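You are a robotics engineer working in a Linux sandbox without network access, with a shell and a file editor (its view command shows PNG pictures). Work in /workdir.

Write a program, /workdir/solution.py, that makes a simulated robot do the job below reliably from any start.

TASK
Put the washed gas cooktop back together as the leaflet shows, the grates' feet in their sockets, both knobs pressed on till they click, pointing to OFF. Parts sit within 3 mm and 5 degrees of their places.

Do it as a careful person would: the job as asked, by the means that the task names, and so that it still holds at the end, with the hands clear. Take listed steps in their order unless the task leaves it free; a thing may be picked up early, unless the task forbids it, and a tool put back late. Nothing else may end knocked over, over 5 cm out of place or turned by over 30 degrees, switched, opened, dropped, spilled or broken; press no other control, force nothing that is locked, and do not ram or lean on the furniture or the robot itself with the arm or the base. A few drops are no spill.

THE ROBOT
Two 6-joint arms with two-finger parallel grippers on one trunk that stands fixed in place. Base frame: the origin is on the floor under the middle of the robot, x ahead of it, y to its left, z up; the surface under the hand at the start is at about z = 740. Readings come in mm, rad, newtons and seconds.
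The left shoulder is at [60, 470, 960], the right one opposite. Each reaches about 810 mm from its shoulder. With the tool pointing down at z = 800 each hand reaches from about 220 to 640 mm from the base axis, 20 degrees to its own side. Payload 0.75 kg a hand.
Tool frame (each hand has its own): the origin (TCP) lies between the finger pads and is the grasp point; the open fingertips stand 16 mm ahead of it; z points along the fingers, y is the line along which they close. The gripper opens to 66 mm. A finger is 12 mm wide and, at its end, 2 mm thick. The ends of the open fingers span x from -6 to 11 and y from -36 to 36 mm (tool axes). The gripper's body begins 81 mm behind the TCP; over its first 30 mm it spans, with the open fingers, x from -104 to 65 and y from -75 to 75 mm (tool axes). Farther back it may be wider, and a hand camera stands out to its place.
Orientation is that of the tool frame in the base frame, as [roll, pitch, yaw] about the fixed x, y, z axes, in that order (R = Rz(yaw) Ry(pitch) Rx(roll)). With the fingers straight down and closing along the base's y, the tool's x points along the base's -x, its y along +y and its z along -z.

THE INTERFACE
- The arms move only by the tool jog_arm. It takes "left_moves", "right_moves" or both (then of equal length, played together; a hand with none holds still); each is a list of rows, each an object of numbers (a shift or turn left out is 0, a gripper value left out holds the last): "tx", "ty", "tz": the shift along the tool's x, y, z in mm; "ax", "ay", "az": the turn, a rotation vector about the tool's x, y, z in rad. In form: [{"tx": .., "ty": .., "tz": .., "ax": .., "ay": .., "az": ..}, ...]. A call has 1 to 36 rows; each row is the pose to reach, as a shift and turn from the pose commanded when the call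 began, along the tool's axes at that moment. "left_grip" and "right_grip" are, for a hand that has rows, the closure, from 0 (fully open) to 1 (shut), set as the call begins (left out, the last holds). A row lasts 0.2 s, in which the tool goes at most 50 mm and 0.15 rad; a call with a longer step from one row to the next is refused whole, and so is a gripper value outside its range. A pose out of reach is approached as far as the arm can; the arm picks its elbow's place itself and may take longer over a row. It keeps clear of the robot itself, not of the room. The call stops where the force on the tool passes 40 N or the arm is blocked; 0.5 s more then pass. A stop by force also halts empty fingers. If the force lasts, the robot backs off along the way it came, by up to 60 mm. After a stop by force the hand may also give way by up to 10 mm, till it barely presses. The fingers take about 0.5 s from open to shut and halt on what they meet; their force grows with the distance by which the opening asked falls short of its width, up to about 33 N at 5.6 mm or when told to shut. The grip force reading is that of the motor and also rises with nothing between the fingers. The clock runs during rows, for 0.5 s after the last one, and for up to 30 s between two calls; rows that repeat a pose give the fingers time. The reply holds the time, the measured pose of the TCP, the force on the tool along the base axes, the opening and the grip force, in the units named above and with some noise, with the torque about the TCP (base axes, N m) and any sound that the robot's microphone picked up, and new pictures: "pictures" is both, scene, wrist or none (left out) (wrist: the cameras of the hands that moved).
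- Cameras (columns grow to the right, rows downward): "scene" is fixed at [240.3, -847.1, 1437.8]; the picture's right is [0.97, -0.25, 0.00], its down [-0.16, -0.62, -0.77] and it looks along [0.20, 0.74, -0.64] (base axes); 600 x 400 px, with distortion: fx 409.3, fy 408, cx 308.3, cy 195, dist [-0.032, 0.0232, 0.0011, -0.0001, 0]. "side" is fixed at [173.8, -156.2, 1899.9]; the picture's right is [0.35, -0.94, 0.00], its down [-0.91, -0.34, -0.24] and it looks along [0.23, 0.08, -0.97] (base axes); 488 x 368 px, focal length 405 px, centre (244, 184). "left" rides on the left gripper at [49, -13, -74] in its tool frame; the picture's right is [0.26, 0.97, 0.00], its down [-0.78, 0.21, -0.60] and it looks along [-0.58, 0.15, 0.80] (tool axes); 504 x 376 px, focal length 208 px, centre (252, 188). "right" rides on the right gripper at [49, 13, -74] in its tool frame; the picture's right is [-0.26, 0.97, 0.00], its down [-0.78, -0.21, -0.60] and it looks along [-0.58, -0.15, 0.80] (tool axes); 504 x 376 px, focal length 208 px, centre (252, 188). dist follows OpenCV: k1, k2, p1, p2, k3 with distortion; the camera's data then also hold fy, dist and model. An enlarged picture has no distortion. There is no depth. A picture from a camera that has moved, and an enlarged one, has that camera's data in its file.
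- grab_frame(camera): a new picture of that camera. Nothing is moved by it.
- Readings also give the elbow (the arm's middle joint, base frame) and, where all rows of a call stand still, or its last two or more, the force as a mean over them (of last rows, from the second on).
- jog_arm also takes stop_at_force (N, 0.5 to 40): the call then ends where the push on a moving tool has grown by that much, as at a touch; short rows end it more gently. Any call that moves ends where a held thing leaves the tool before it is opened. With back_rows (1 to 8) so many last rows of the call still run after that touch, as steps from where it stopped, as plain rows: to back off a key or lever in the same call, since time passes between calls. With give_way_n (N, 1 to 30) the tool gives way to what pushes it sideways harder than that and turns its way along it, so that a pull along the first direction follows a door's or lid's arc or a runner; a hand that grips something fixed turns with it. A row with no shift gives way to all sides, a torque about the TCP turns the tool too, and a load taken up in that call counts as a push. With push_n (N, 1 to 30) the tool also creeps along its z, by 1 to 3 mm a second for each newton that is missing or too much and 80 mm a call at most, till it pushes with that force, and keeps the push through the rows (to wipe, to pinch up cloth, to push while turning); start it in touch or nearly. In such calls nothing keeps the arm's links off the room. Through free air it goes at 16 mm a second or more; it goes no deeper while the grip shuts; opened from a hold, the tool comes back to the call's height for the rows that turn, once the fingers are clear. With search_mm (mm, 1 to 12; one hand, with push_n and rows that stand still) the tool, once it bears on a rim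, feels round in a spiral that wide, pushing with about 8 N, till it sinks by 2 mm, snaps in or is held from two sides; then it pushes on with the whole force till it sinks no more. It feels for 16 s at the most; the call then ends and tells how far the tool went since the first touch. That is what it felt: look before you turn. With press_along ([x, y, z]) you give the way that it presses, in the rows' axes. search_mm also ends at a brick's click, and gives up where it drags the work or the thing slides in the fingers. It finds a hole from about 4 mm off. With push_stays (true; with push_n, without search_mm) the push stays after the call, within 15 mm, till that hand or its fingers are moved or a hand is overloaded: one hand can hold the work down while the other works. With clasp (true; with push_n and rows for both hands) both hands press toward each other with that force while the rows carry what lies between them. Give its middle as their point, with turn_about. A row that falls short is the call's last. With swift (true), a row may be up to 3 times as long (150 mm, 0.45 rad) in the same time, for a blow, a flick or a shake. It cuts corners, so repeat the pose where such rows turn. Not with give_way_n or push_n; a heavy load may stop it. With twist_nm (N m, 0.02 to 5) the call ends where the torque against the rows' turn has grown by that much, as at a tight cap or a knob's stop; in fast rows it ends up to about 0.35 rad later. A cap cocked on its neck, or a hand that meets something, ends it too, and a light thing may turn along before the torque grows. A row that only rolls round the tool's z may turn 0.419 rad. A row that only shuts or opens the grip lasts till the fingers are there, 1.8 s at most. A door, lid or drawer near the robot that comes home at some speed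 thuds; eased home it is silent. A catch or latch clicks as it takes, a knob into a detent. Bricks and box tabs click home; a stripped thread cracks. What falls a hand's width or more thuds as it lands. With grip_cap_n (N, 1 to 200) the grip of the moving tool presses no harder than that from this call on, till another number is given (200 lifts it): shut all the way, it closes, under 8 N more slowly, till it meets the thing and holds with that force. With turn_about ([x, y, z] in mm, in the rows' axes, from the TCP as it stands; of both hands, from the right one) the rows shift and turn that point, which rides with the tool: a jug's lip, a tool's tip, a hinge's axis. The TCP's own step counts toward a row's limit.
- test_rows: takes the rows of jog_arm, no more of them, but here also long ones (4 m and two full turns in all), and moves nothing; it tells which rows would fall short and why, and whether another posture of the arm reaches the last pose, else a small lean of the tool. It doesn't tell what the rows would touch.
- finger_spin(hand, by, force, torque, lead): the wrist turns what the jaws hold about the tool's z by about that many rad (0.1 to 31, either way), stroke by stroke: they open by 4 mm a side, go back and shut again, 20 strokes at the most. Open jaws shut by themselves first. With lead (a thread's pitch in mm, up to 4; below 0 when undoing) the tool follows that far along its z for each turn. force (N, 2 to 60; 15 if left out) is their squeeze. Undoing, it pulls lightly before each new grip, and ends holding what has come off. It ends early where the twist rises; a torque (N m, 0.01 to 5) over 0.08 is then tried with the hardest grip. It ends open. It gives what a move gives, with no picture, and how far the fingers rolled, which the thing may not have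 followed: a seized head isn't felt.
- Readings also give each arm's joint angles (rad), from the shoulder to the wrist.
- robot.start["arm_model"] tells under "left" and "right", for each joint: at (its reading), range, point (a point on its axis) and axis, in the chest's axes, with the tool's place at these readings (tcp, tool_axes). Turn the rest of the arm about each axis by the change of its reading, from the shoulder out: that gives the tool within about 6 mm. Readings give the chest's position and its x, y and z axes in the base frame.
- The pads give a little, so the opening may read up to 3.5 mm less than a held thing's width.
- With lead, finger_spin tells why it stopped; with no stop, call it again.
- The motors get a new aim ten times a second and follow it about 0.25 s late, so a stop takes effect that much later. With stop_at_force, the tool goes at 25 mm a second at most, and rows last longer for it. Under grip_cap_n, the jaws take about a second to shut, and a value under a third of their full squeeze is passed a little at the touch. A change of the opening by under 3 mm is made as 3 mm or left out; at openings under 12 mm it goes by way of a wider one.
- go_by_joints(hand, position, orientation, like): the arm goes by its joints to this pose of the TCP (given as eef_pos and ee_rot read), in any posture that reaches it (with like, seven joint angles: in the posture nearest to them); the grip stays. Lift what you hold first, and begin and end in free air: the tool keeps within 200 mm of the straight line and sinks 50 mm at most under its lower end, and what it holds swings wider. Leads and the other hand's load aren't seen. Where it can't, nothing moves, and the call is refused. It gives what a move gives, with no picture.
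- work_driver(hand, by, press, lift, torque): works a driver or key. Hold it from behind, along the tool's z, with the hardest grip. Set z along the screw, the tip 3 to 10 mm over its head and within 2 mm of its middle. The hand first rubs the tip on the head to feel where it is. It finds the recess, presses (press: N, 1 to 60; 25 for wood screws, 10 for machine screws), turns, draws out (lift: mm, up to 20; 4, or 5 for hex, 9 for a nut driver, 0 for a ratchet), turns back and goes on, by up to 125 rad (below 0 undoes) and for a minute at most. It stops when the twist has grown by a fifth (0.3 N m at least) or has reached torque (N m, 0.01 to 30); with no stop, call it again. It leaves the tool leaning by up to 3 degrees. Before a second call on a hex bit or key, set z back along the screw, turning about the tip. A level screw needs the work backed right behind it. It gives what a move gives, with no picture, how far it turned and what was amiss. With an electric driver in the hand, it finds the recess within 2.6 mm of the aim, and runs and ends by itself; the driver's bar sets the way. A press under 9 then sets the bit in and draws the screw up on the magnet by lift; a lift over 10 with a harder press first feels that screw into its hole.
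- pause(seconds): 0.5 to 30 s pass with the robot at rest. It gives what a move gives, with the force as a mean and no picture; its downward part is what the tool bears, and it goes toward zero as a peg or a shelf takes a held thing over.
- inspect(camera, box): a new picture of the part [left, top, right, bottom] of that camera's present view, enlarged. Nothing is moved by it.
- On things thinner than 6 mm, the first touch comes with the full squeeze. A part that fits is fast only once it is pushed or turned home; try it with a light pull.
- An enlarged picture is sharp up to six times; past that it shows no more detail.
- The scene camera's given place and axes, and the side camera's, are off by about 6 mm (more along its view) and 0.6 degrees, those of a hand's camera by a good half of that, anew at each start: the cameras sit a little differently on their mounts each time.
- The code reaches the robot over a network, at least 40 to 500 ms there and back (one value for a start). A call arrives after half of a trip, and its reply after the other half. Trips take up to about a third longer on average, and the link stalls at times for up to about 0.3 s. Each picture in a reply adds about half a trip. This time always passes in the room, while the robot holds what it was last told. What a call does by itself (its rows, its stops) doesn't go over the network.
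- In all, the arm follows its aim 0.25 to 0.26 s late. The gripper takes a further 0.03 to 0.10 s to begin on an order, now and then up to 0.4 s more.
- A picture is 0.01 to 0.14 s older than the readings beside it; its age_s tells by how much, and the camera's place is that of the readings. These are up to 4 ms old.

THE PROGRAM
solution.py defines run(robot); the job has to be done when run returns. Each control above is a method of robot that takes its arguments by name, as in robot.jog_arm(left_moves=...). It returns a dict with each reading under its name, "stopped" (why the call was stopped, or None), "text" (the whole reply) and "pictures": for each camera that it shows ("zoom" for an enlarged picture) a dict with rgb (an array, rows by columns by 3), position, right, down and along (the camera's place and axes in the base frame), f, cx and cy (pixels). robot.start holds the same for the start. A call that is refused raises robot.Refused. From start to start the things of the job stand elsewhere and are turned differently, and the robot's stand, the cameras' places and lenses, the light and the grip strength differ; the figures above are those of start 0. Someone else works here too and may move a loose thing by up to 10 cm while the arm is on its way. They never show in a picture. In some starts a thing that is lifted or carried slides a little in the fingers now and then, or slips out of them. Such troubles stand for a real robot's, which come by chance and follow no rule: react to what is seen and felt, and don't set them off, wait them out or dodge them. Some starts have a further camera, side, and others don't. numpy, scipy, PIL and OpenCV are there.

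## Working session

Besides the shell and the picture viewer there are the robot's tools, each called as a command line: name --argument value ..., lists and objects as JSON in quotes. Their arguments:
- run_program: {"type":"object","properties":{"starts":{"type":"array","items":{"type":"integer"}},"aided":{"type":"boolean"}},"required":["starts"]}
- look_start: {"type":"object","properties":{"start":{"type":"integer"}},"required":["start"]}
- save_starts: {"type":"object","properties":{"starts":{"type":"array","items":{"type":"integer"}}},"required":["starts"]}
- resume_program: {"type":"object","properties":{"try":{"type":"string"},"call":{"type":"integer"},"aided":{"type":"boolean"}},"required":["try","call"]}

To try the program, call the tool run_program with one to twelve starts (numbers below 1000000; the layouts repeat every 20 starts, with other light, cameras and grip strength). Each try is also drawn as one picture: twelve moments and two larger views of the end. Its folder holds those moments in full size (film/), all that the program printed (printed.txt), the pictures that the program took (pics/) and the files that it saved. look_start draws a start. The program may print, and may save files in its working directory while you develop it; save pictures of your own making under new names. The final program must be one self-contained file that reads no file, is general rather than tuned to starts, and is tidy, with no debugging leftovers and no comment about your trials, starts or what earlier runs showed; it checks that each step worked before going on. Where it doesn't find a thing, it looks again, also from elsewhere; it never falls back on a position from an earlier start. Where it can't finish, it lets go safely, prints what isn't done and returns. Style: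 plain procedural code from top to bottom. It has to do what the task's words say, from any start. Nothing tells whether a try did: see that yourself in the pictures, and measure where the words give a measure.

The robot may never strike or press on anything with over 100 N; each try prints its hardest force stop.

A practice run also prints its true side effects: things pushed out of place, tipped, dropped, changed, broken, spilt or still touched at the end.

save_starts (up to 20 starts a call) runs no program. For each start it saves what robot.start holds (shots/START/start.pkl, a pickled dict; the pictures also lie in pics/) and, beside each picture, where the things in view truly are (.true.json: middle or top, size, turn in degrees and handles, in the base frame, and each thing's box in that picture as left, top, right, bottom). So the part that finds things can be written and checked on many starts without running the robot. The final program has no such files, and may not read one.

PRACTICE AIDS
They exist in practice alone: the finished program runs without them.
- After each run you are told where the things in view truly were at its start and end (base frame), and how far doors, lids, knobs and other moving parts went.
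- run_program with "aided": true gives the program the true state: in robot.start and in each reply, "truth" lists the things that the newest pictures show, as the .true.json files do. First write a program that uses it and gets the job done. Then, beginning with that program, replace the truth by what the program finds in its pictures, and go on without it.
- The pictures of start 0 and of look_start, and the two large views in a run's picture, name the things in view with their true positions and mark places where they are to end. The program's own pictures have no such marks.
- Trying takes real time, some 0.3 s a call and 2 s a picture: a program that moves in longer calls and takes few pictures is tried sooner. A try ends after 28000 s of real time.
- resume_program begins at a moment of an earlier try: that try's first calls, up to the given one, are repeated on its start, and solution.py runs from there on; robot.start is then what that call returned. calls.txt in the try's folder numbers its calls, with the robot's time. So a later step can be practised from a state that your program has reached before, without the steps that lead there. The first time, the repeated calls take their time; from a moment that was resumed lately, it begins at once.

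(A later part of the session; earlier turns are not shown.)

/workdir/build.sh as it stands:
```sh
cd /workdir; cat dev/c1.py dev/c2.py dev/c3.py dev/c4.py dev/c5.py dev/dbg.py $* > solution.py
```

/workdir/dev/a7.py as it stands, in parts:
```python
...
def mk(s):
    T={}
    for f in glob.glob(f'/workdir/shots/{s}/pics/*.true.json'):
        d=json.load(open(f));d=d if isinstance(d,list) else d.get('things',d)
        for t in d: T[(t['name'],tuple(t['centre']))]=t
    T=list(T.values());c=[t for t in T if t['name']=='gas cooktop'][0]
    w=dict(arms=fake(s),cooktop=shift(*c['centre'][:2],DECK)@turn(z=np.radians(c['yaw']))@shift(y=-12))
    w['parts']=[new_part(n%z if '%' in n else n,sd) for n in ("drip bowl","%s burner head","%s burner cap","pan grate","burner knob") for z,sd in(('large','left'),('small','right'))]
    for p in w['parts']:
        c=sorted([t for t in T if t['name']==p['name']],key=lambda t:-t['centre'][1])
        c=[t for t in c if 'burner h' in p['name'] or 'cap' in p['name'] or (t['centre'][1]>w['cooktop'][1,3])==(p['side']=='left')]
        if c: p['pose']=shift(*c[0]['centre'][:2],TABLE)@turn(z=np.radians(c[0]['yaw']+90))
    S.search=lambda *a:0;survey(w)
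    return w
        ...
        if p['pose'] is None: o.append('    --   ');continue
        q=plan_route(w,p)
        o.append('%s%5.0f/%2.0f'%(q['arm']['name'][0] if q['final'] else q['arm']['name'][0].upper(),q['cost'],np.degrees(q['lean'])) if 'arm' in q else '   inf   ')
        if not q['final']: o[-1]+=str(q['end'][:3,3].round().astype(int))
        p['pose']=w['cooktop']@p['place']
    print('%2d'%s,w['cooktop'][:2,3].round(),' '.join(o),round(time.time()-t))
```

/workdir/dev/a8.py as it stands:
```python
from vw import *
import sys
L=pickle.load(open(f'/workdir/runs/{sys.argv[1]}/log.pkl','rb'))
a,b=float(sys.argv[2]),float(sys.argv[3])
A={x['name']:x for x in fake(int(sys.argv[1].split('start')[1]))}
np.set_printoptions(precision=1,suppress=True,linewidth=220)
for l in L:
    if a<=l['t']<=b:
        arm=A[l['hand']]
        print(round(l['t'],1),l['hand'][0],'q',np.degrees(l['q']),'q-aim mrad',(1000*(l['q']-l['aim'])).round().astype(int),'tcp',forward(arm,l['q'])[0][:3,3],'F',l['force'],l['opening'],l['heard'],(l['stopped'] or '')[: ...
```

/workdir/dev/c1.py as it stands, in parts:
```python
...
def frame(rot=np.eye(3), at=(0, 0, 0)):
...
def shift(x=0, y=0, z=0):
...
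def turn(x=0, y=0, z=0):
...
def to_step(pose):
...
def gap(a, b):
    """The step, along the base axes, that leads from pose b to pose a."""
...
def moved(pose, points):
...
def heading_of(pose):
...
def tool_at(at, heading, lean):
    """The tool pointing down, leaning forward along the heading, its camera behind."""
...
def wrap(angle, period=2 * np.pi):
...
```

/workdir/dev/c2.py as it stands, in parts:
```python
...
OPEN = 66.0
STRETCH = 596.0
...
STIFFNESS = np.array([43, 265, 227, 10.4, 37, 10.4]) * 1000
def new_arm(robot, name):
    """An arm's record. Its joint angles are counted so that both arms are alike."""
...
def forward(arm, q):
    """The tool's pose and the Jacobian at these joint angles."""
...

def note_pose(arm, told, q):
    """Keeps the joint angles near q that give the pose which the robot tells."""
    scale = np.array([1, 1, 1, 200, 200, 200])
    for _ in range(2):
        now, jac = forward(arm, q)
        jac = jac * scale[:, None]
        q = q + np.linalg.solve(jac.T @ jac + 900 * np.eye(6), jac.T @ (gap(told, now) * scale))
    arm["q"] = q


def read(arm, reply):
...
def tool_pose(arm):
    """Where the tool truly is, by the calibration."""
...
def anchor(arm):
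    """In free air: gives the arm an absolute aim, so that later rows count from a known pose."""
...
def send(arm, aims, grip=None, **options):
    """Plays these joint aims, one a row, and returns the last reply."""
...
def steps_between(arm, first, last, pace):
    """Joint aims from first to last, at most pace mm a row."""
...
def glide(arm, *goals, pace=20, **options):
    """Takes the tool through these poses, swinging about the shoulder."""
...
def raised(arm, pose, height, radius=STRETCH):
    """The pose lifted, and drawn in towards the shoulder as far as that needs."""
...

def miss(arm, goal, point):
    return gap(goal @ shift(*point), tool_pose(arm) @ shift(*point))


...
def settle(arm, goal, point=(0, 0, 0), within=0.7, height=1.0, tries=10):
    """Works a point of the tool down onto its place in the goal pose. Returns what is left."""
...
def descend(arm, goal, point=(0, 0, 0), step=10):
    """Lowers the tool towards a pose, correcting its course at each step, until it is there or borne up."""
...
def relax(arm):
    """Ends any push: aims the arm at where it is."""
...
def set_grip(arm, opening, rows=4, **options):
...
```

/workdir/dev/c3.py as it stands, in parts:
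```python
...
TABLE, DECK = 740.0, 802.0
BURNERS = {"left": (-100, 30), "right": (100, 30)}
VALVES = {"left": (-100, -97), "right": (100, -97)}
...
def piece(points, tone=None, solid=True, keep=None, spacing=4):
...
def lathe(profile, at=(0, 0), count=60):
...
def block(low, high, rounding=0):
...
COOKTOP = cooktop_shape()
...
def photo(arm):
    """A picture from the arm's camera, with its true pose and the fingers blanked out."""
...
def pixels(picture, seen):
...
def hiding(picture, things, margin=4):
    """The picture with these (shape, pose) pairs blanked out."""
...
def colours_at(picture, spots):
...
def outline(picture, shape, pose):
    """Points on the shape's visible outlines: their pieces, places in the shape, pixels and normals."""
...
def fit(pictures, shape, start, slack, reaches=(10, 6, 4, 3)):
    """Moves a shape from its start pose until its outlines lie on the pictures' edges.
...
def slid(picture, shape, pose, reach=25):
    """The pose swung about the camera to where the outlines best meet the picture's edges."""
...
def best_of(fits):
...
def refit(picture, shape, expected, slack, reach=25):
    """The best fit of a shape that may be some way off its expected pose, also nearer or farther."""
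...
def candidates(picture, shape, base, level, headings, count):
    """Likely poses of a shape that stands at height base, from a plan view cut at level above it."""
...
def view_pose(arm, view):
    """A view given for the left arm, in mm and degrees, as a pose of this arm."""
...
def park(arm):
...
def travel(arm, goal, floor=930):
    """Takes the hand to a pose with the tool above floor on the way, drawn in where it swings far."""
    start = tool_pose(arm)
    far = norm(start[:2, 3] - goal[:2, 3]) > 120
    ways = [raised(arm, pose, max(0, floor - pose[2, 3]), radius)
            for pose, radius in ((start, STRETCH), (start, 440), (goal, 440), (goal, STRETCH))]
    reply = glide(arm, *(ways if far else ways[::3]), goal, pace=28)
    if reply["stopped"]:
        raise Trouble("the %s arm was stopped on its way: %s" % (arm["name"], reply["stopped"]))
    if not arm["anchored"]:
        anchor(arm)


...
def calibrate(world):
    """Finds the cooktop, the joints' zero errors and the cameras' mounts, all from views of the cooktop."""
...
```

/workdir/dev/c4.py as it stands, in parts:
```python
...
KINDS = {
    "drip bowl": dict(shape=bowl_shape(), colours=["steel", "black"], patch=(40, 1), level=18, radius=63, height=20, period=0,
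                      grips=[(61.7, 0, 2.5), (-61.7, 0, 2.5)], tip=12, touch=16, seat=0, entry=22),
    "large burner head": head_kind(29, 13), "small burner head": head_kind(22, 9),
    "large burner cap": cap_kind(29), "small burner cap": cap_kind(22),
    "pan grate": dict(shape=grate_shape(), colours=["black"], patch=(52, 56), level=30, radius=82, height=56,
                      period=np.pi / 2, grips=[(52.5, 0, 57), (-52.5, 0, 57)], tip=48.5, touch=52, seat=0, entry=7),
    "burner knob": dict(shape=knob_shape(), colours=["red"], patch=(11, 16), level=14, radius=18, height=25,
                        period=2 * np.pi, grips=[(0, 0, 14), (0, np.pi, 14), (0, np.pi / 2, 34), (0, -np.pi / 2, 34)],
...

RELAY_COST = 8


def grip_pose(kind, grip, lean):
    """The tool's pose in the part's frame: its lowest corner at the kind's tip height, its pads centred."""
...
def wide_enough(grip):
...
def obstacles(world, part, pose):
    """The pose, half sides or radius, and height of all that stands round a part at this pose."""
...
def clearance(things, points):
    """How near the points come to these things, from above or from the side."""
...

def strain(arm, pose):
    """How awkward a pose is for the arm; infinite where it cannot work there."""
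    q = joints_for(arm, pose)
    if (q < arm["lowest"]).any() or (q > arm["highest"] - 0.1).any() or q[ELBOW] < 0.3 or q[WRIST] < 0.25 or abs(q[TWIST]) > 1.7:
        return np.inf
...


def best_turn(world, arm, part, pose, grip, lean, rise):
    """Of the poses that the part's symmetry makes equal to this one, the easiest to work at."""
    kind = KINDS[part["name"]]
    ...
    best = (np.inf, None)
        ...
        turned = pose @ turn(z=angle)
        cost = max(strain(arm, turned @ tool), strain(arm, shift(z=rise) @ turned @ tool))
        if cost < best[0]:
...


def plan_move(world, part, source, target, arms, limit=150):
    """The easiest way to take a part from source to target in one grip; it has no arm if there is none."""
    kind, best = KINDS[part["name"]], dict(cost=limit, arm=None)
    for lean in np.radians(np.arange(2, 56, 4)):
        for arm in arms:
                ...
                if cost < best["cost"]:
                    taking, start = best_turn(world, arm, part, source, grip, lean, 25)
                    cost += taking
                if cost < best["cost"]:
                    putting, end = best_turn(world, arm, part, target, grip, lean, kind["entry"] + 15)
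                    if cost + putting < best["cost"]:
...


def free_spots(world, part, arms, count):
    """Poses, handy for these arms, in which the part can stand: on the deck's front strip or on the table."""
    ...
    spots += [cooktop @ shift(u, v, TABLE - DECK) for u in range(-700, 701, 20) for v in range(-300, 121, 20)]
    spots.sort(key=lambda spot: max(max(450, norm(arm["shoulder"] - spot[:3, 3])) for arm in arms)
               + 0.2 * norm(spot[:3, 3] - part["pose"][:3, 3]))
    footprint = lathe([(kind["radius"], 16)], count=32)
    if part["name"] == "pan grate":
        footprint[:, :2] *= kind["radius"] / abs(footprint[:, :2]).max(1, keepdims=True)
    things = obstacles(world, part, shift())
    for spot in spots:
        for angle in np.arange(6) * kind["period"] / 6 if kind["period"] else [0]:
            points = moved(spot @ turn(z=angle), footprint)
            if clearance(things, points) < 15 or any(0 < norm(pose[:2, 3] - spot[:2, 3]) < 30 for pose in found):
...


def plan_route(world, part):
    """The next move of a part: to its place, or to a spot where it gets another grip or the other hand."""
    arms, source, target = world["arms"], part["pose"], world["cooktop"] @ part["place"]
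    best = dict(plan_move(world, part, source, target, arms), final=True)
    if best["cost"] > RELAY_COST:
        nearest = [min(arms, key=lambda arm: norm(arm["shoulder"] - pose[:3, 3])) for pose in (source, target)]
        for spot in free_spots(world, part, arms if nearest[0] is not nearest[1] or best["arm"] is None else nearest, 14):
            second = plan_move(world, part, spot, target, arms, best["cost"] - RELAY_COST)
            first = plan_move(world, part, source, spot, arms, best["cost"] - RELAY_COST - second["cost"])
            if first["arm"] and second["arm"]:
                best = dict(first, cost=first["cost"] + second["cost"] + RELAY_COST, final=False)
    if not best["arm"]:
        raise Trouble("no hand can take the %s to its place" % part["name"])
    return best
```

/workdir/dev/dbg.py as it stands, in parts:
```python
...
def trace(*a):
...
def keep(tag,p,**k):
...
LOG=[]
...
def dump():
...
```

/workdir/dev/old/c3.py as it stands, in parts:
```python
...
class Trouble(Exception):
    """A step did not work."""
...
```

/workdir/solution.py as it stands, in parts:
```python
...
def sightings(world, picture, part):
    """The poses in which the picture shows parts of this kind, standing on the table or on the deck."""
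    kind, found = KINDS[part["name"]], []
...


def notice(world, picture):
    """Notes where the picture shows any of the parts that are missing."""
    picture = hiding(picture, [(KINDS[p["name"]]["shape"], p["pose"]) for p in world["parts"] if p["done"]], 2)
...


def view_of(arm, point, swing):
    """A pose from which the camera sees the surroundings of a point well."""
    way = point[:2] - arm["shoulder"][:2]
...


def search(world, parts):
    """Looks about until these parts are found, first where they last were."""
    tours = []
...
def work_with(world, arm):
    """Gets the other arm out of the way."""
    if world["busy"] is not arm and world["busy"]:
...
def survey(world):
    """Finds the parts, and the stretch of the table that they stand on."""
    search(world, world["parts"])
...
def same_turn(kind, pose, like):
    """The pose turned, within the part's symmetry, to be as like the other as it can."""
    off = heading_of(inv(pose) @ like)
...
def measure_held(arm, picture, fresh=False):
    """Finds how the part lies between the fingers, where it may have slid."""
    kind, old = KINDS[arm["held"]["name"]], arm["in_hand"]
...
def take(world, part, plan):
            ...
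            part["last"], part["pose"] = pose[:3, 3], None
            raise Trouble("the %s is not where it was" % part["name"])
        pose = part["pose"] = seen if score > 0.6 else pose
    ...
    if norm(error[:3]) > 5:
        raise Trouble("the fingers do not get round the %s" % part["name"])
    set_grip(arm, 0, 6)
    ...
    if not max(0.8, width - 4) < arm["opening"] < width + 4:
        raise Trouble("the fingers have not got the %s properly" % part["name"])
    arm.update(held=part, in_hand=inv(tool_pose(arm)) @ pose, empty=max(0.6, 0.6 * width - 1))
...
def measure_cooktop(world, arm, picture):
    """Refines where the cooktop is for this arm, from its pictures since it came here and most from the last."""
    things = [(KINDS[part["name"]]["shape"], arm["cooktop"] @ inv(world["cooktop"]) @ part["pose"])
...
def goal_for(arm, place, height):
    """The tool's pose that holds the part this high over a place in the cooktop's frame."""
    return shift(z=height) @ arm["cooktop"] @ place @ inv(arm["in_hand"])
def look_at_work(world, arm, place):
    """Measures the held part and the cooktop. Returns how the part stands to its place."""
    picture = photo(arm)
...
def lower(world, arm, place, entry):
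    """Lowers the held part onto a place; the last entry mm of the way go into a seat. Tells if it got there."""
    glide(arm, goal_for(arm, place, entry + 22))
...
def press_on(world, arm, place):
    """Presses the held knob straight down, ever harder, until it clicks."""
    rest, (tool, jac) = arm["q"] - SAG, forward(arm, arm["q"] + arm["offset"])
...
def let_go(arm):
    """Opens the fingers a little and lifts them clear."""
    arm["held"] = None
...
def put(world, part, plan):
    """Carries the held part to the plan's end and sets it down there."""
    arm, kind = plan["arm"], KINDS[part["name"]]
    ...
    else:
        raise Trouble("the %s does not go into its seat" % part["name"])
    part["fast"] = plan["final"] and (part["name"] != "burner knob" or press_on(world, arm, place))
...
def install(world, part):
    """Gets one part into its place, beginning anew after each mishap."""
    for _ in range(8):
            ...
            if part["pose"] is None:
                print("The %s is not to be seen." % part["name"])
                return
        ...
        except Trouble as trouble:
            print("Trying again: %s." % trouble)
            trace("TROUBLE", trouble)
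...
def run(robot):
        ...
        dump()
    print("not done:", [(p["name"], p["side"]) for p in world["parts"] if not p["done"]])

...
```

```bash
cd /workdir
python3 - <<'E'
import re
def sub(f,a,b,n=1):
    s=open(f).read(); assert a in s,(f,a); open(f,'w').write(s.replace(a,b,n))
# strain moves to the arms section
s=open('dev/c4.py').read()
i=s.index('def strain'); j=s.index('def best_turn')
strain=s[i:j]; open('dev/c4.py','w').write(s[:i]+s[j:])
sub('dev/c2.py','def note_pose',strain+'def note_pose')
sub('dev/c3.py','''    start = tool_pose(arm)
    far = norm(start[:2, 3] - goal[:2, 3]) > 120
    ways = [raised(arm, pose, max(0, floor - pose[2, 3]), radius)
            for pose, radius in ((start, STRETCH), (start, 440), (goal, 440), (goal, STRETCH))]
    reply = glide(arm, *(ways if far else ways[::3]), goal, pace=28)
    if reply["stopped"]:
        raise Trouble("the %s arm was stopped on its way: %s" % (arm["name"], reply["stopped"]))
    if not arm["anchored"]:
        anchor(arm)
''','''    for pace in (28, 14, 7):
        ends = [raised(arm, pose, max(0, floor - pose[2, 3])) for pose in (tool_pose(arm), goal)]
        if norm(ends[0][:2, 3] - ends[1][:2, 3]) > 120:
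            ends[1:1] = [drawn_in(arm, pose) for pose in ends]
        stopped = glide(arm, *ends, goal, pace=pace)["stopped"]
        if not stopped or "blocked" not in stopped:
            break
    if stopped:
        raise Trouble("the %s arm was stopped on its way" % arm["name"])
    if not arm["anchored"] and not arm["held"]:
        anchor(arm)
''')
sub('dev/c2.py','def miss(','''def drawn_in(arm, pose):
    """The pose as near to the shoulder as is handy for swinging round."""
    poses = (raised(arm, pose, 0, radius) for radius in range(440, 561, 20))
    return next((near for near in poses if strain(arm, near) < np.inf), pose)


def miss(''')
sub('dev/c4.py','''def best_turn(world, arm, part, pose, grip, lean, rise):
    """Of the poses that the part's symmetry makes equal to this one, the easiest to work at."""''','''def best_turn(world, arm, part, pose, grip, lean, way):
    """Of the poses that the part's symmetry makes equal to this one, the easiest to work at and go some way from."""''')
sub('dev/c4.py','strain(arm, shift(z=rise) @ turned @ tool))','strain(arm, way @ turned @ tool))')
sub('dev/c4.py','grip, lean, 25)','grip, lean, shift(z=25))')
sub('dev/c4.py','grip, lean, kind["entry"] + 15)','grip, lean, shift(z=kind["entry"] + 15))')
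sub('dev/c4.py','for lean in np.radians(np.arange(2, 56, 4)):','for lean in LEANS:')
sub('dev/c4.py','RELAY_COST = 8\n','RELAY_COST = 8\nLEANS = np.radians(np.arange(2, 56, 4))\nGRATE_REACH = 625\n')
sub('dev/c4.py','''    footprint = lathe([(kind["radius"], 16)], count=32)
    if part["name"] == "pan grate":
        footprint[:, :2] *= kind["radius"] / abs(footprint[:, :2]).max(1, keepdims=True)
''','')
sub('dev/c4.py','points = moved(spot @ turn(z=angle), footprint)','points = moved(spot @ turn(z=angle), footprint(part))')
sub('dev/c4.py','def free_spots(','''def footprint(part):
    radius = KINDS[part["name"]]["radius"]
    points = lathe([(radius, 16)], count=32)
    if part["name"] == "pan grate":
        points[:, :2] *= radius / abs(points[:, :2]).max(1, keepdims=True)
    return points


def free_spots(''')
sub('dev/c4.py','def plan_route(','''def plan_slide(world, arm, part, length):
    """The easiest way to slide a part on the table, about this far towards the arm's shoulder."""
    inward, things, plans = arm["shoulder"] - part["pose"][:3, 3], obstacles(world, part, part["pose"]), []
    for swing in (0, 0.4, -0.4, 0.8, -0.8):
        way = np.r_[moved(turn(z=swing), inward)[:2], 0] * length / norm(inward[:2]) / np.cos(swing)
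        swept = np.vstack([moved(shift(*share * way) @ part["pose"], footprint(part)) for share in (0.5, 1)])
        extra = 3 * abs(swing) + max(0, 12 - clearance(things, swept))
        for grip in KINDS[part["name"]]["grips"]:
            for lean in LEANS:
                cost, start = best_turn(world, arm, part, part["pose"], grip, lean, shift(*way))
                if start is not None:
                    plans.append(dict(cost=cost + extra + (lean / 0.4) ** 2, arm=arm, grip=grip, lean=lean,
                                      start=start, end=shift(*way) @ start, way="slide"))
    return min(plans, key=lambda plan: plan["cost"], default=dict(arm=None))


def plan_route(''')
s=open('dev/c4.py').read()
i=s.index('def plan_route')
s=s[:i]+'''def plan_route(world, part):
    """The next move of a part.

    It goes to its seat, or to a spot where it gets another grip or the other hand.
    A grate too far out for the shoulder to lift is first slid nearer.
    """
    arms, source, target = world["arms"], part["pose"], world["cooktop"] @ part["place"]
    nearest = [min(arms, key=lambda arm: norm(arm["shoulder"] - pose[:3, 3])) for pose in (source, target)]
    excess = norm((nearest[0]["shoulder"] - source[:3, 3])[:2]) - part["reach"]
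    if excess > 0 and source[2, 3] < TABLE + 20:
        best = plan_slide(world, nearest[0], part, min(excess + 25, 90))
    else:
        best = dict(plan_move(world, part, source, target, arms), way="seat")
    if best.get("way") == "seat" and best["cost"] > RELAY_COST:
        for spot in free_spots(world, part, arms if nearest[0] is not nearest[1] or not best["arm"] else nearest, 14):
            second = plan_move(world, part, spot, target, arms, best["cost"] - RELAY_COST)
            first = plan_move(world, part, source, spot, arms, best["cost"] - RELAY_COST - second["cost"])
            if first["arm"] and second["arm"]:
                best = dict(first, cost=first["cost"] + second["cost"] + RELAY_COST, way="aside")
    if not best["arm"]:
        raise Trouble("no hand can take the %s to its place" % part["name"])
    return best
'''
open('dev/c4.py','w').write(s)
sub('dev/c4.py','''    for lean in LEANS:
        for arm in arms:
''','''    arms = [arm for arm in arms if norm((arm["shoulder"] - source[:3, 3])[:2]) < part["reach"] or source[2, 3] > TABLE + 20]
    for lean in LEANS:
        for arm in arms:
''')
E
cat > dev/c5.py <<'E'


# ---------------------------------------------------------------- finding

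FIXED = (0.001,) * 6
STANDING = (25, 25, 4, 0.01, 0.01, 0.3)
SURVEY_VIEWS = ((240, 110, 1060, 0, 5), (260, 430, 1060, 0, 5), (500, 330, 1060, 0, 10), (430, 560, 1060, 10, 10))
OTHER_VIEWS = ((260, 640, 1040, 15, 5), (330, 250, 980, -60, 5), (200, 250, 1000, -45, 0), (540, 480, 1000, 0, 20),
               (420, 80, 1020, -40, 15))


def colour_of(picture, kind, pose):
    radius, height = kind["patch"]
    spots = pixels(picture, moved(inv(picture["pose"]) @ pose, lathe([(radius, height)], count=4)))
    spots = spots[(spots > 0).all(1) & (spots < picture["hidden"].shape[::-1]).all(1)]
    spots = spots[picture["hidden"][spots[:, 1].astype(int), spots[:, 0].astype(int)] == 0]
    if not len(spots):
        return None
    red, green, blue = np.median(colours_at(picture, spots), axis=0)
    trace("      rgb", red, green, blue)
    if red > 1.9 * blue + 12:
        return "red" if green < 0.5 * red else "brass"
    return "wood" if red > max(60, 1.2 * blue + 8) else "black" if red < 80 else "steel"


def sightings(world, picture, part):
    """The poses in which the picture shows parts of this kind, standing on the table or on the deck."""
    kind, found = KINDS[part["name"]], []
    shape, grate, knob = kind["shape"], part["name"] == "pan grate", part["name"] == "burner knob"
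    for base in (TABLE, DECK):
        for rough in candidates(picture, shape[:1] if knob else shape, base, kind["level"],
                                np.radians(np.arange(0, 90, 4)) if grate else [0], 3):
            if (abs(moved(inv(world["cooktop"]), rough[:3, 3])[:2]) < (200, 125)).all() != (base == DECK):
                continue
            starts = [rough @ turn(z=angle) for angle in np.radians(np.arange(0, 360, 20))] if knob else [rough]
            starts = sorted((slid(picture, shape, start, 6) for start in starts),
                            key=lambda start: -fit([picture], shape, start, STANDING, (4,))[1])
            pose, score = best_of(fit([picture], shape, start, STANDING) for start in starts[:4])
            if score > 0.45:
                pose, score = best_of([(pose, score), refit(picture, shape, pose, STANDING, 6)])
            whole = dict(picture, hidden=np.zeros((2000, 2000), np.uint8), centre=np.array([1000, 1000]))
            shown = len(outline(picture, shape, pose)[0]) / max(1, len(outline(whole, shape, pose)[0]))
            if score > 0.6:
                trace("    seen", part["name"], base, score, shown, pose[:3, 3], np.degrees(heading_of(pose)))
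            if (score > 0.8 and shown > (0.4 if kind["radius"] > 50 else 0.7) and abs(pose[2, 3] - base) < 10
                    and colour_of(picture, kind, pose) in kind["colours"]):
                found.append(pose)
    return found


def notice(world, picture):
    """Notes where the picture shows any of the parts that are missing."""
    picture = hiding(picture, [(KINDS[p["name"]]["shape"], p["pose"]) for p in world["parts"] if p["done"]], 2)
    for name in KINDS:
        twins = [part for part in world["parts"] if part["name"] == name]
        if any(part["pose"] is None for part in twins):
            for pose in sightings(world, picture, twins[0]):
                side = "left" if moved(inv(world["cooktop"]), pose[:3, 3])[0] < 0 else "right"
                missing = [part for part in twins if part["pose"] is None]
                if missing and all(norm(p["pose"][:2, 3] - pose[:2, 3]) > 35 for p in twins if p["pose"] is not None):
                    min(missing, key=lambda part: part["side"] != side)["pose"] = pose


def view_of(arm, point, swing):
    """A pose from which the camera sees the surroundings of a point well."""
    way = point[:2] - arm["shoulder"][:2]
    heading, lean = np.arctan2(way[1], way[0]) + swing, np.clip((norm(way) - 560) / 500, 0.05, 0.4)
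    at = point[:2] - (60 + 250 * lean) * np.array([np.cos(heading), np.sin(heading)])
    return raised(arm, tool_at((*at, TABLE), heading, lean), 230, 520)


def search(world, parts):
    """Looks about until these parts are found, first where they last were."""
    tours = []
    for point in (part["last"] for part in parts if "last" in part):
        arm = min(world["arms"], key=lambda arm: norm(arm["shoulder"] - point))
        tours.append((arm, [view_of(arm, point, swing) for swing in (0, 0.9, -0.9)]))
    tours += [(arm, [view_pose(arm, view) for view in views])
              for views in (SURVEY_VIEWS, OTHER_VIEWS) for arm in world["arms"]]
    for arm, poses in tours:
        for pose in poses:
            if all(part["pose"] is not None for part in parts):
                return
            work_with(world, arm)
            travel(arm, pose)
            picture = photo(arm)
            keep("survey", picture, hand=arm["name"], cooktop=world["cooktop"], parts=[dict(p) for p in world["parts"]])
            notice(world, picture)


def work_with(world, arm):
    """Gets the other arm out of the way."""
    if world["busy"] is not arm and world["busy"]:
        park(world["busy"])
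    world["busy"] = arm


def survey(world):
    """Finds the parts, and the stretch of the table that they stand on."""
    search(world, world["parts"])
    corners = [moved(world["cooktop"], block((-200, -125, 0), (200, 125, 0)))]
    corners += [moved(part["pose"], lathe([(KINDS[part["name"]]["radius"], 0)]))
                for part in world["parts"] if part["pose"] is not None]
    world["table"] = cv2.convexHull(np.float32(np.vstack(corners)[:, :2]))


# ---------------------------------------------------------------- handling


def same_turn(kind, pose, like):
    """The pose turned, within the part's symmetry, to be as like the other as it can."""
    off = heading_of(inv(pose) @ like)
    return pose @ turn(z=off - wrap(off, kind["period"]) if kind["period"] else off)


def look_for(world, picture, part, expected, slack, reach):
    """Fits a part that stands near its expected pose. Returns its pose and the score."""
    kind = KINDS[part["name"]]
    if part["name"] == "drip bowl":
        posts = [piece(lathe([(20, 0), (20, 22)], spot)) for spot in BURNERS.values()]
        picture = hiding(picture, [(posts, world["cooktop"])])
    seen, score = refit(picture, kind["shape"], expected, slack, reach)
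    keep("look", picture, name=part["name"], found=seen)
    return same_turn(kind, seen, expected), score


def measure_held(arm, picture, fresh=False):
    """Finds how the part lies between the fingers, where it may have slid."""
    kind, old = KINDS[arm["held"]["name"]], arm["in_hand"]
    shape, picture = kind["shape"], dict(picture, pose=arm["mount"])
    slack = (3, 3, 3, 0.05, 0.08, 0.05) if fresh else (3, 1, 3, 0.03, 0.15, 0.03)
    before = fit([picture], shape, old, FIXED, (3,))[1]
    pose, score = best_of(fit([picture], shape, old, slack, reaches) for reaches in ((8, 5, 3, 3), (4, 3, 3)))
    if score < 0.65:
        starts = [slid(picture, shape, shift(4, 0, 8) @ turn(y=angle) @ shift(-4, 0, -8) @ old)
                  for angle in (0, -0.2, 0.2, -0.45, 0.45)]
        other, better = best_of(fit([picture], shape, start, slack) for start in starts)
        if better > score + 0.15:
            pose, score = other, better
    if score > max(0.5, before + (0.05 if fresh else 0.25)):
        arm["in_hand"] = same_turn(kind, pose, old)
    g = gap(arm["in_hand"], old)
    trace("    held", before, score, *((g[:3], np.degrees(g[3:])) if abs(g).max() > 1e-6 else ()), arm["opening"])
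    keep("held", dict(picture, pose=tool_pose(arm) @ arm["mount"]), name=arm["held"]["name"], found=tool_pose(arm) @ arm["in_hand"], tool=tool_pose(arm), old=tool_pose(arm) @ old)
    return max(before, score)


def take(world, part, plan):
    """Grips the part, looking at it again and again on the way down."""
    arm, kind, pose = plan["arm"], KINDS[part["name"]], plan["start"]
    tool = grip_pose(kind, plan["grip"], plan["lean"])
    work_with(world, arm)
    set_grip(arm, wide_enough(plan["grip"]))
    travel(arm, raised(arm, pose @ tool, 80))
    for stage in ("far", "near", "level"):
        seen, score = look_for(world, photo(arm), part, pose, STANDING, 25)
        trace("    look", score, gap(seen, pose)[:3], np.degrees(gap(seen, pose)[3:]))
        if score < (0.4 if stage == "level" else 0.6) or norm(gap(seen, pose)[:2]) > (20 if stage == "far" else 7):
            part["last"], part["pose"] = pose[:3, 3], None
            raise Trouble("the %s is not where it was" % part["name"])
        pose = part["pose"] = seen if score > 0.6 else pose
        if stage == "far":
            glide(arm, shift(z=kind["height"] - kind["tip"] + 18) @ pose @ tool)
        elif stage == "near":
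            settle(arm, shift(z=kind["height"] - kind["tip"] + 6) @ pose @ tool, within=1.5, height=5)
            descend(arm, shift(z=2) @ pose @ tool)
    error = settle(arm, pose @ tool, within=1, height=1.2, tries=5)
    if norm(error[:3]) > 5:
        raise Trouble("the fingers do not get round the %s" % part["name"])
    set_grip(arm, 0, 6)
    trace("  grip", error[:3], arm["opening"])
    width = plan["grip"][2]
    if not max(0.8, width - 4) < arm["opening"] < width + 4:
        raise Trouble("the fingers have not got the %s properly" % part["name"])
    arm.update(held=part, in_hand=inv(tool_pose(arm)) @ pose, empty=max(0.6, 0.6 * width - 1))
    measure_held(arm, photo(arm), True)


def lift(arm):
    """Lifts the held part. If the shoulder cannot, the part is to be slid nearer next time."""
    part, low = arm["held"], tool_pose(arm)
    glide(arm, shift(z=25) @ low, raised(arm, low, 60), pace=10)
    if tool_pose(arm)[2, 3] < low[2, 3] + 12:
        part["reach"] = norm((part["pose"][:3, 3] - arm["shoulder"])[:2]) - 25
        descend(arm, low)
        let_go(arm)
        raise Trouble("the %s arm does not lift the %s" % (arm["name"], part["name"]))
    measure_held(arm, photo(arm), True)


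def slide(plan):
    """Draws the held part over the table to the plan's end."""
    arm = plan["arm"]
    goal = shift(*gap(plan["end"], plan["start"])[:2]) @ tool_pose(arm)
    glide(arm, goal, pace=6)
    descend(arm, shift(*miss(arm, goal, (0, 0, 0))[:2] * -1) @ goal, step=5)
    arm["held"]["pose"] = shift(*gap(tool_pose(arm) @ arm["in_hand"], plan["start"])[:2]) @ plan["start"]
    let_go(arm)


def measure_cooktop(world, arm, picture):
    """Refines where the cooktop is for this arm, from its pictures since it came here and most from the last."""
    things = [(KINDS[part["name"]]["shape"], arm["cooktop"] @ inv(world["cooktop"]) @ part["pose"])
              for part in world["parts"] if part["pose"] is not None and part is not arm["held"]]
    if arm["held"]:
        things.append((KINDS[arm["held"]["name"]]["shape"], tool_pose(arm) @ arm["in_hand"]))
    picture = hiding(picture, things, 5)
    arm["views"] = arm["views"][-3:] + [picture]
    pose, score = fit(arm["views"], COOKTOP, world["cooktop"], (2.5, 2.5, 2.5, 0.008, 0.008, 0.008), (12, 8, 5, 3, 3))
    near, close_score = fit([picture], COOKTOP, pose, (0.6, 0.6, 0.6, 0.002, 0.002, 0.002), (4, 3))
    at = inv(pose) @ tool_pose(arm)
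    trace("    top", score, close_score, len(outline(picture, COOKTOP, pose)[0]), gap(near @ at, arm["cooktop"] @ at)[:3], gap(near @ at, pose @ at)[:3])
    keep("top", picture, found=near)
    if score > 0.45:
        arm["cooktop"] = near if close_score > 0.5 else pose
    return score


def goal_for(arm, place, height):
    """The tool's pose that holds the part this high over a place in the cooktop's frame."""
    return shift(z=height) @ arm["cooktop"] @ place @ inv(arm["in_hand"])


def look_at_work(world, arm, place):
    """Measures the held part and the cooktop. Returns how the part stands to its place."""
    picture = photo(arm)
    measure_held(arm, picture)
    measure_cooktop(world, arm, picture)
    off = to_step(inv(arm["cooktop"] @ place) @ tool_pose(arm) @ arm["in_hand"])
    trace("  at", off[:3], np.degrees(off[3:]), arm["force"])
    return off


def lower(world, arm, place, entry):
    """Lowers the held part onto a place; the last entry mm of the way go into a seat. Tells if it got there."""
    look_at_work(world, arm, place)
    descend(arm, goal_for(arm, place, entry + 6), arm["in_hand"][:3, 3])
    look_at_work(world, arm, place)
    settle(arm, goal_for(arm, place, entry + 2.5), arm["in_hand"][:3, 3], height=2)
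    if descend(arm, goal_for(arm, place, max(0, entry - 6)), arm["in_hand"][:3, 3], 4):
        descend(arm, goal_for(arm, place, -0.5), arm["in_hand"][:3, 3], 5)
    off = look_at_work(world, arm, place)
    return off[2] < max(4, entry / 3) and norm(off[:2]) < 4 and norm(off[3:5]) < 0.15


def press_on(arm):
    """Presses the held knob straight down, ever harder, until it clicks."""
    tool, jac = forward(arm, arm["q"] + arm["offset"])
    jac = jac[:3] + np.cross(jac[3:].T, tool[:3, :3] @ arm["in_hand"][:3, 3]).T
    for force in (*range(8, 37, 4), 38, 38, 42):
        aim = arm["aim"] - 0.8 * ([0, 0, force] - arm["force"]) @ jac / STIFFNESS
        reply = send(arm, steps_between(arm, arm["aim"], aim, 4) + [aim] * 3)
        trace("  press", force, arm["force"], gap(tool_pose(arm), tool)[:3], np.degrees(gap(tool_pose(arm), tool)[3:]))
        clicked = "snap" in reply["text"] or "click" in reply["text"]
        if clicked or reply["stopped"]:
            break
    return clicked


def let_go(arm):
    """Opens the fingers a little and lifts them clear."""
    arm["held"] = None
    relax(arm)
    set_grip(arm, min(OPEN, arm["opening"] + 17))
    glide(arm, shift(z=30) @ tool_pose(arm), raised(arm, tool_pose(arm), 75), pace=10)


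def put(world, part, plan):
    """Carries the held part to the plan's end and sets it down there."""
    arm, kind, seat = plan["arm"], KINDS[part["name"]], plan["way"] == "seat"
    place, entry = inv(world["cooktop"]) @ plan["end"], kind["entry"] if seat else 0
    arm["cooktop"], arm["views"] = world["cooktop"], []
    travel(arm, raised(arm, goal_for(arm, place, 0), 90))
    look_at_work(world, arm, place)
    glide(arm, goal_for(arm, place, entry + 30))
    for _ in range(3):
        if lower(world, arm, place, entry) or not seat:
            break
        relax(arm)
        glide(arm, shift(z=entry + 30) @ tool_pose(arm), pace=10)
    else:
        raise Trouble("the %s does not go into its seat" % part["name"])
    part["fast"] = seat and (part["name"] != "burner knob" or press_on(arm))
    part["pose"] = plan["end"]
    let_go(arm)


def is_seated(world, arm, part):
    """Looks whether the part sits in its place."""
    picture = photo(arm)
    measure_cooktop(world, arm, picture)
    place = arm["cooktop"] @ inv(world["cooktop"]) @ part["pose"]
    seen, score = look_for(world, picture, part, place, (3, 3, 2, 0.02, 0.02, 0.05), 6)
    off = to_step(inv(place) @ seen)
    trace("  placed", score, off[:3], np.degrees(off[3:]))
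    return score > 0.5 and norm(off[:2]) < 3 and abs(off[2]) < 3 and norm(off[3:]) < 0.07


def recover(world, plan):
    """After a mishap: sets aside what is held, or notes that it is lost, and frees the hand."""
    arm = world["busy"]
    part = arm["held"]
    if part and arm["opening"] >= arm["empty"]:
        ends = [best_turn(world, arm, part, spot, plan["grip"], plan["lean"], shift(z=25))
                for spot in free_spots(world, part, [arm], 10)]
        end = min(ends + [(200, plan["start"])], key=lambda option: option[0])[1]
        try:
            return put(world, part, dict(plan, end=end, way="aside"))
        except Trouble:
            if arm["opening"] >= arm["empty"]:
                descend(arm, shift(z=-200) @ tool_pose(arm))
    if part:
        part["last"], part["pose"] = (tool_pose(arm) @ arm["in_hand"])[:3, 3], None
    let_go(arm)


def install(world, part):
    """Gets one part into its place, beginning anew after each mishap."""
    plan = None
    for _ in range(8):
        try:
            search(world, [part])
            if part["pose"] is None:
                print("The %s is not to be seen." % part["name"])
                return
            plan = plan_route(world, part)
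            trace(part["name"], part["side"], plan["arm"]["name"], plan["cost"], np.degrees(plan["lean"]), plan["grip"], plan["way"], "t", LOG[-1]["t"])
            take(world, part, plan)
            if plan["way"] == "slide":
                slide(plan)
                continue
            lift(plan["arm"])
            put(world, part, plan)
            if plan["way"] == "seat" and is_seated(world, plan["arm"], part) and part["fast"]:
                part["done"] = True
                return
        except Trouble as trouble:
            print("Trying again: %s." % trouble)
            trace("TROUBLE", trouble, LOG[-1]["t"])
            recover(world, plan)


def new_part(name, side):
    spots = VALVES if name == "burner knob" else BURNERS
    return dict(name=name, side=side, pose=None, done=False, reach=GRATE_REACH if name == "pan grate" else 800,
                place=shift(*spots[side], KINDS[name]["seat"]) @ turn(z=np.pi / 2))


def run(robot):
    world = dict(arms=[new_arm(robot, name) for name in ("left", "right")], busy=None)
    world["parts"] = [new_part(name % size if "%" in name else name, side)
                      for name in ("drip bowl", "%s burner head", "%s burner cap", "pan grate", "burner knob")
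                      for size, side in (("large", "left"), ("small", "right"))]
    try:
        for arm in world["arms"]:
            park(arm)
        calibrate(world)
        keep("truth", {}, truth=robot.start.get("truth"), cooktop=world["cooktop"])
        survey(world)
        for part in world["parts"]:
            install(world, part)
            if not part["done"]:
                break
        park(world["busy"])
    finally:
        dump()
    print("not done:", [(p["name"], p["side"]) for p in world["parts"] if not p["done"]])
E
sh build.sh && sed -i "s/q\['final'\]/(q['way']=='seat')/g" dev/a7.py && python3 - <<'E'
s=open('/workdir/dev/a7.py').read()
s=s.replace("""        q=plan_route(w,p)
""","""        q=plan_route(w,p)
        while q['way']=='slide':
            o.append('slide%s c%.0f/%.0f'%(gap(q['end'],q['start'])[:2].round(),q['cost'],np.degrees(q['lean'])));p['pose']=q['end'];q=plan_route(w,p)
""")
open('/workdir/dev/a7.py','w').write(s)
E
timeout 550 python3 dev/a7.py
```

```text
 0 [500.  -2.] l    0/ 6 r    0/ 6 l    2/30 r    7/46 l    0/14 r    1/14 l    0/14 r    0/10 l    4/ 2 r    3/ 2 1
 1 [542. 149.] l    0/ 2 r    8/42 l    0/14 l    7/26 l    0/ 6 l    4/26 l    0/10 slide[-80. -38.] c3/30 r   11/50 l    4/ 2 R   10/ 2[322 -11 740] 3
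 2 [529. -59.] l    3/22 r    0/ 2 l    8/46 r    2/26 l    3/26 r    0/10 l    2/26 r    0/10 l    6/ 2 r    0/ 2 1
 3 [551.  23.] l    1/10 r    1/18 l    5/42 L   11/ 6[371   6 740] l    1/22 r    2/26 l    1/22 r    1/26 l    4/ 2 r    1/ 2 2
 4 [521.  70.] l    0/ 2 r    3/18 l    1/22 L   11/ 2[321  54 740] l    1/10 r    3/26 l    0/10 r    2/26 l    0/ 6 r    2/ 2 2
 5 [ 574. -101.] l    8/38 r    1/ 6 r   12/42 r    0/18 l    8/42 r    1/14 l    9/38 r    1/14 L   15/14[334  39 740] r    0/ 6 6
 6 [535. 150.] l    0/ 6 r    8/38 R   10/14[440 -10 802] l    6/26 l    0/ 6 l    3/26 slide[-28.  -0.] c1/22 l    0/14 slide[-29. -13.] c1/14 r    9/46 l    2/ 2 r    9/30 4
 7 [563. -50.] l    3/22 r    1/14 R   11/ 2[ 332 -139  740] r    2/26 l    3/30 r    2/22 l    3/22 slide[-27.  -4.] c1/18 r    1/22 l    3/10 r    2/ 2 2
 8 [495.  16.] l    0/ 2 r    1/ 6 l    1/22 L    9/ 2[297 -34 740] l    0/10 r    2/14 l    0/10 r    0/18 l    1/ 2 r    6/ 2 2
 9 [557.  17.] l    1/10 r    2/18 R    9/ 6[ 361 -110  740] L   12/ 6[376  30 740] l    2/22 r    2/26 l    1/18 r    2/22 l    6/ 2 r    1/ 2 4
10 [535. -48.] l    2/18 r    0/ 6 R   11/ 2[ 339 -138  740] r    0/18 R   10/ 2[ 339 -138  740] r    1/14 slide[-87.  23.] c5/38 l    1/22 r    0/10 l    5/ 2 R   14/18[ 431 -353  740] 4
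11 [525.  -6.] l    2/14 r    0/ 6 l    8/46 r    6/42 l    2/22 r    0/14 l    1/22 r    0/10 l    2/ 2 r    4/ 2 1
12 [502.   1.] l    0/ 2 r    1/ 6 l    4/38 L   12/ 2[405  31 802] l    1/14 r    0/18 l    0/10 r    0/14 l    2/ 2 r    5/ 2 2
13 [520. -60.] l    2/14 r    0/ 6 R   10/ 2[337 -39 740] L    9/ 2[293  -4 740] l    2/22 r    1/14 l    1/18 r    0/10 l    3/ 2 r    8/ 2 3
14 [574.  24.] l    2/18 r    3/22 l    3/34 L   11/ 6[395  51 740] l    2/22 r    4/30 l    1/22 r    2/26 l    1/ 2 r    2/ 6 2
15 [512.  -5.] l    0/ 6 r    0/10 l    2/30 r    4/38 l    1/14 r    1/18 l    0/14 r    0/14 l    4/ 2 r    4/ 2 1
16 [511.   1.] l    1/ 6 r    0/ 6 l    2/30 r    2/30 l    1/18 r    1/14 l    0/14 r    0/10 l    5/ 2 r    3/ 2 1
17 [507.  37.] l    0/ 2 r    1/10 l    0/18 r    3/34 l    0/10 r    1/22 l    0/10 r    1/18 l    1/ 2 r    1/ 2 0
18 [543.  35.] l    1/ 6 r    2/18 l    1/18 L   10/ 2[323  75 740] l    1/18 r    2/26 slide[-59.  84.] c5/30 l    0/18 r    1/22 l    2/10 r    1/ 6 2
19 [589.  12.] l    2/22 r    3/26 l    3/34 L   13/14[408 -25 740] l    3/26 r    3/30 slide[-89.  15.] c5/38 l    2/26 slide[-40.  -9.] c1/18 r    2/30 l    5/ 2 r    4/ 6 3
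```

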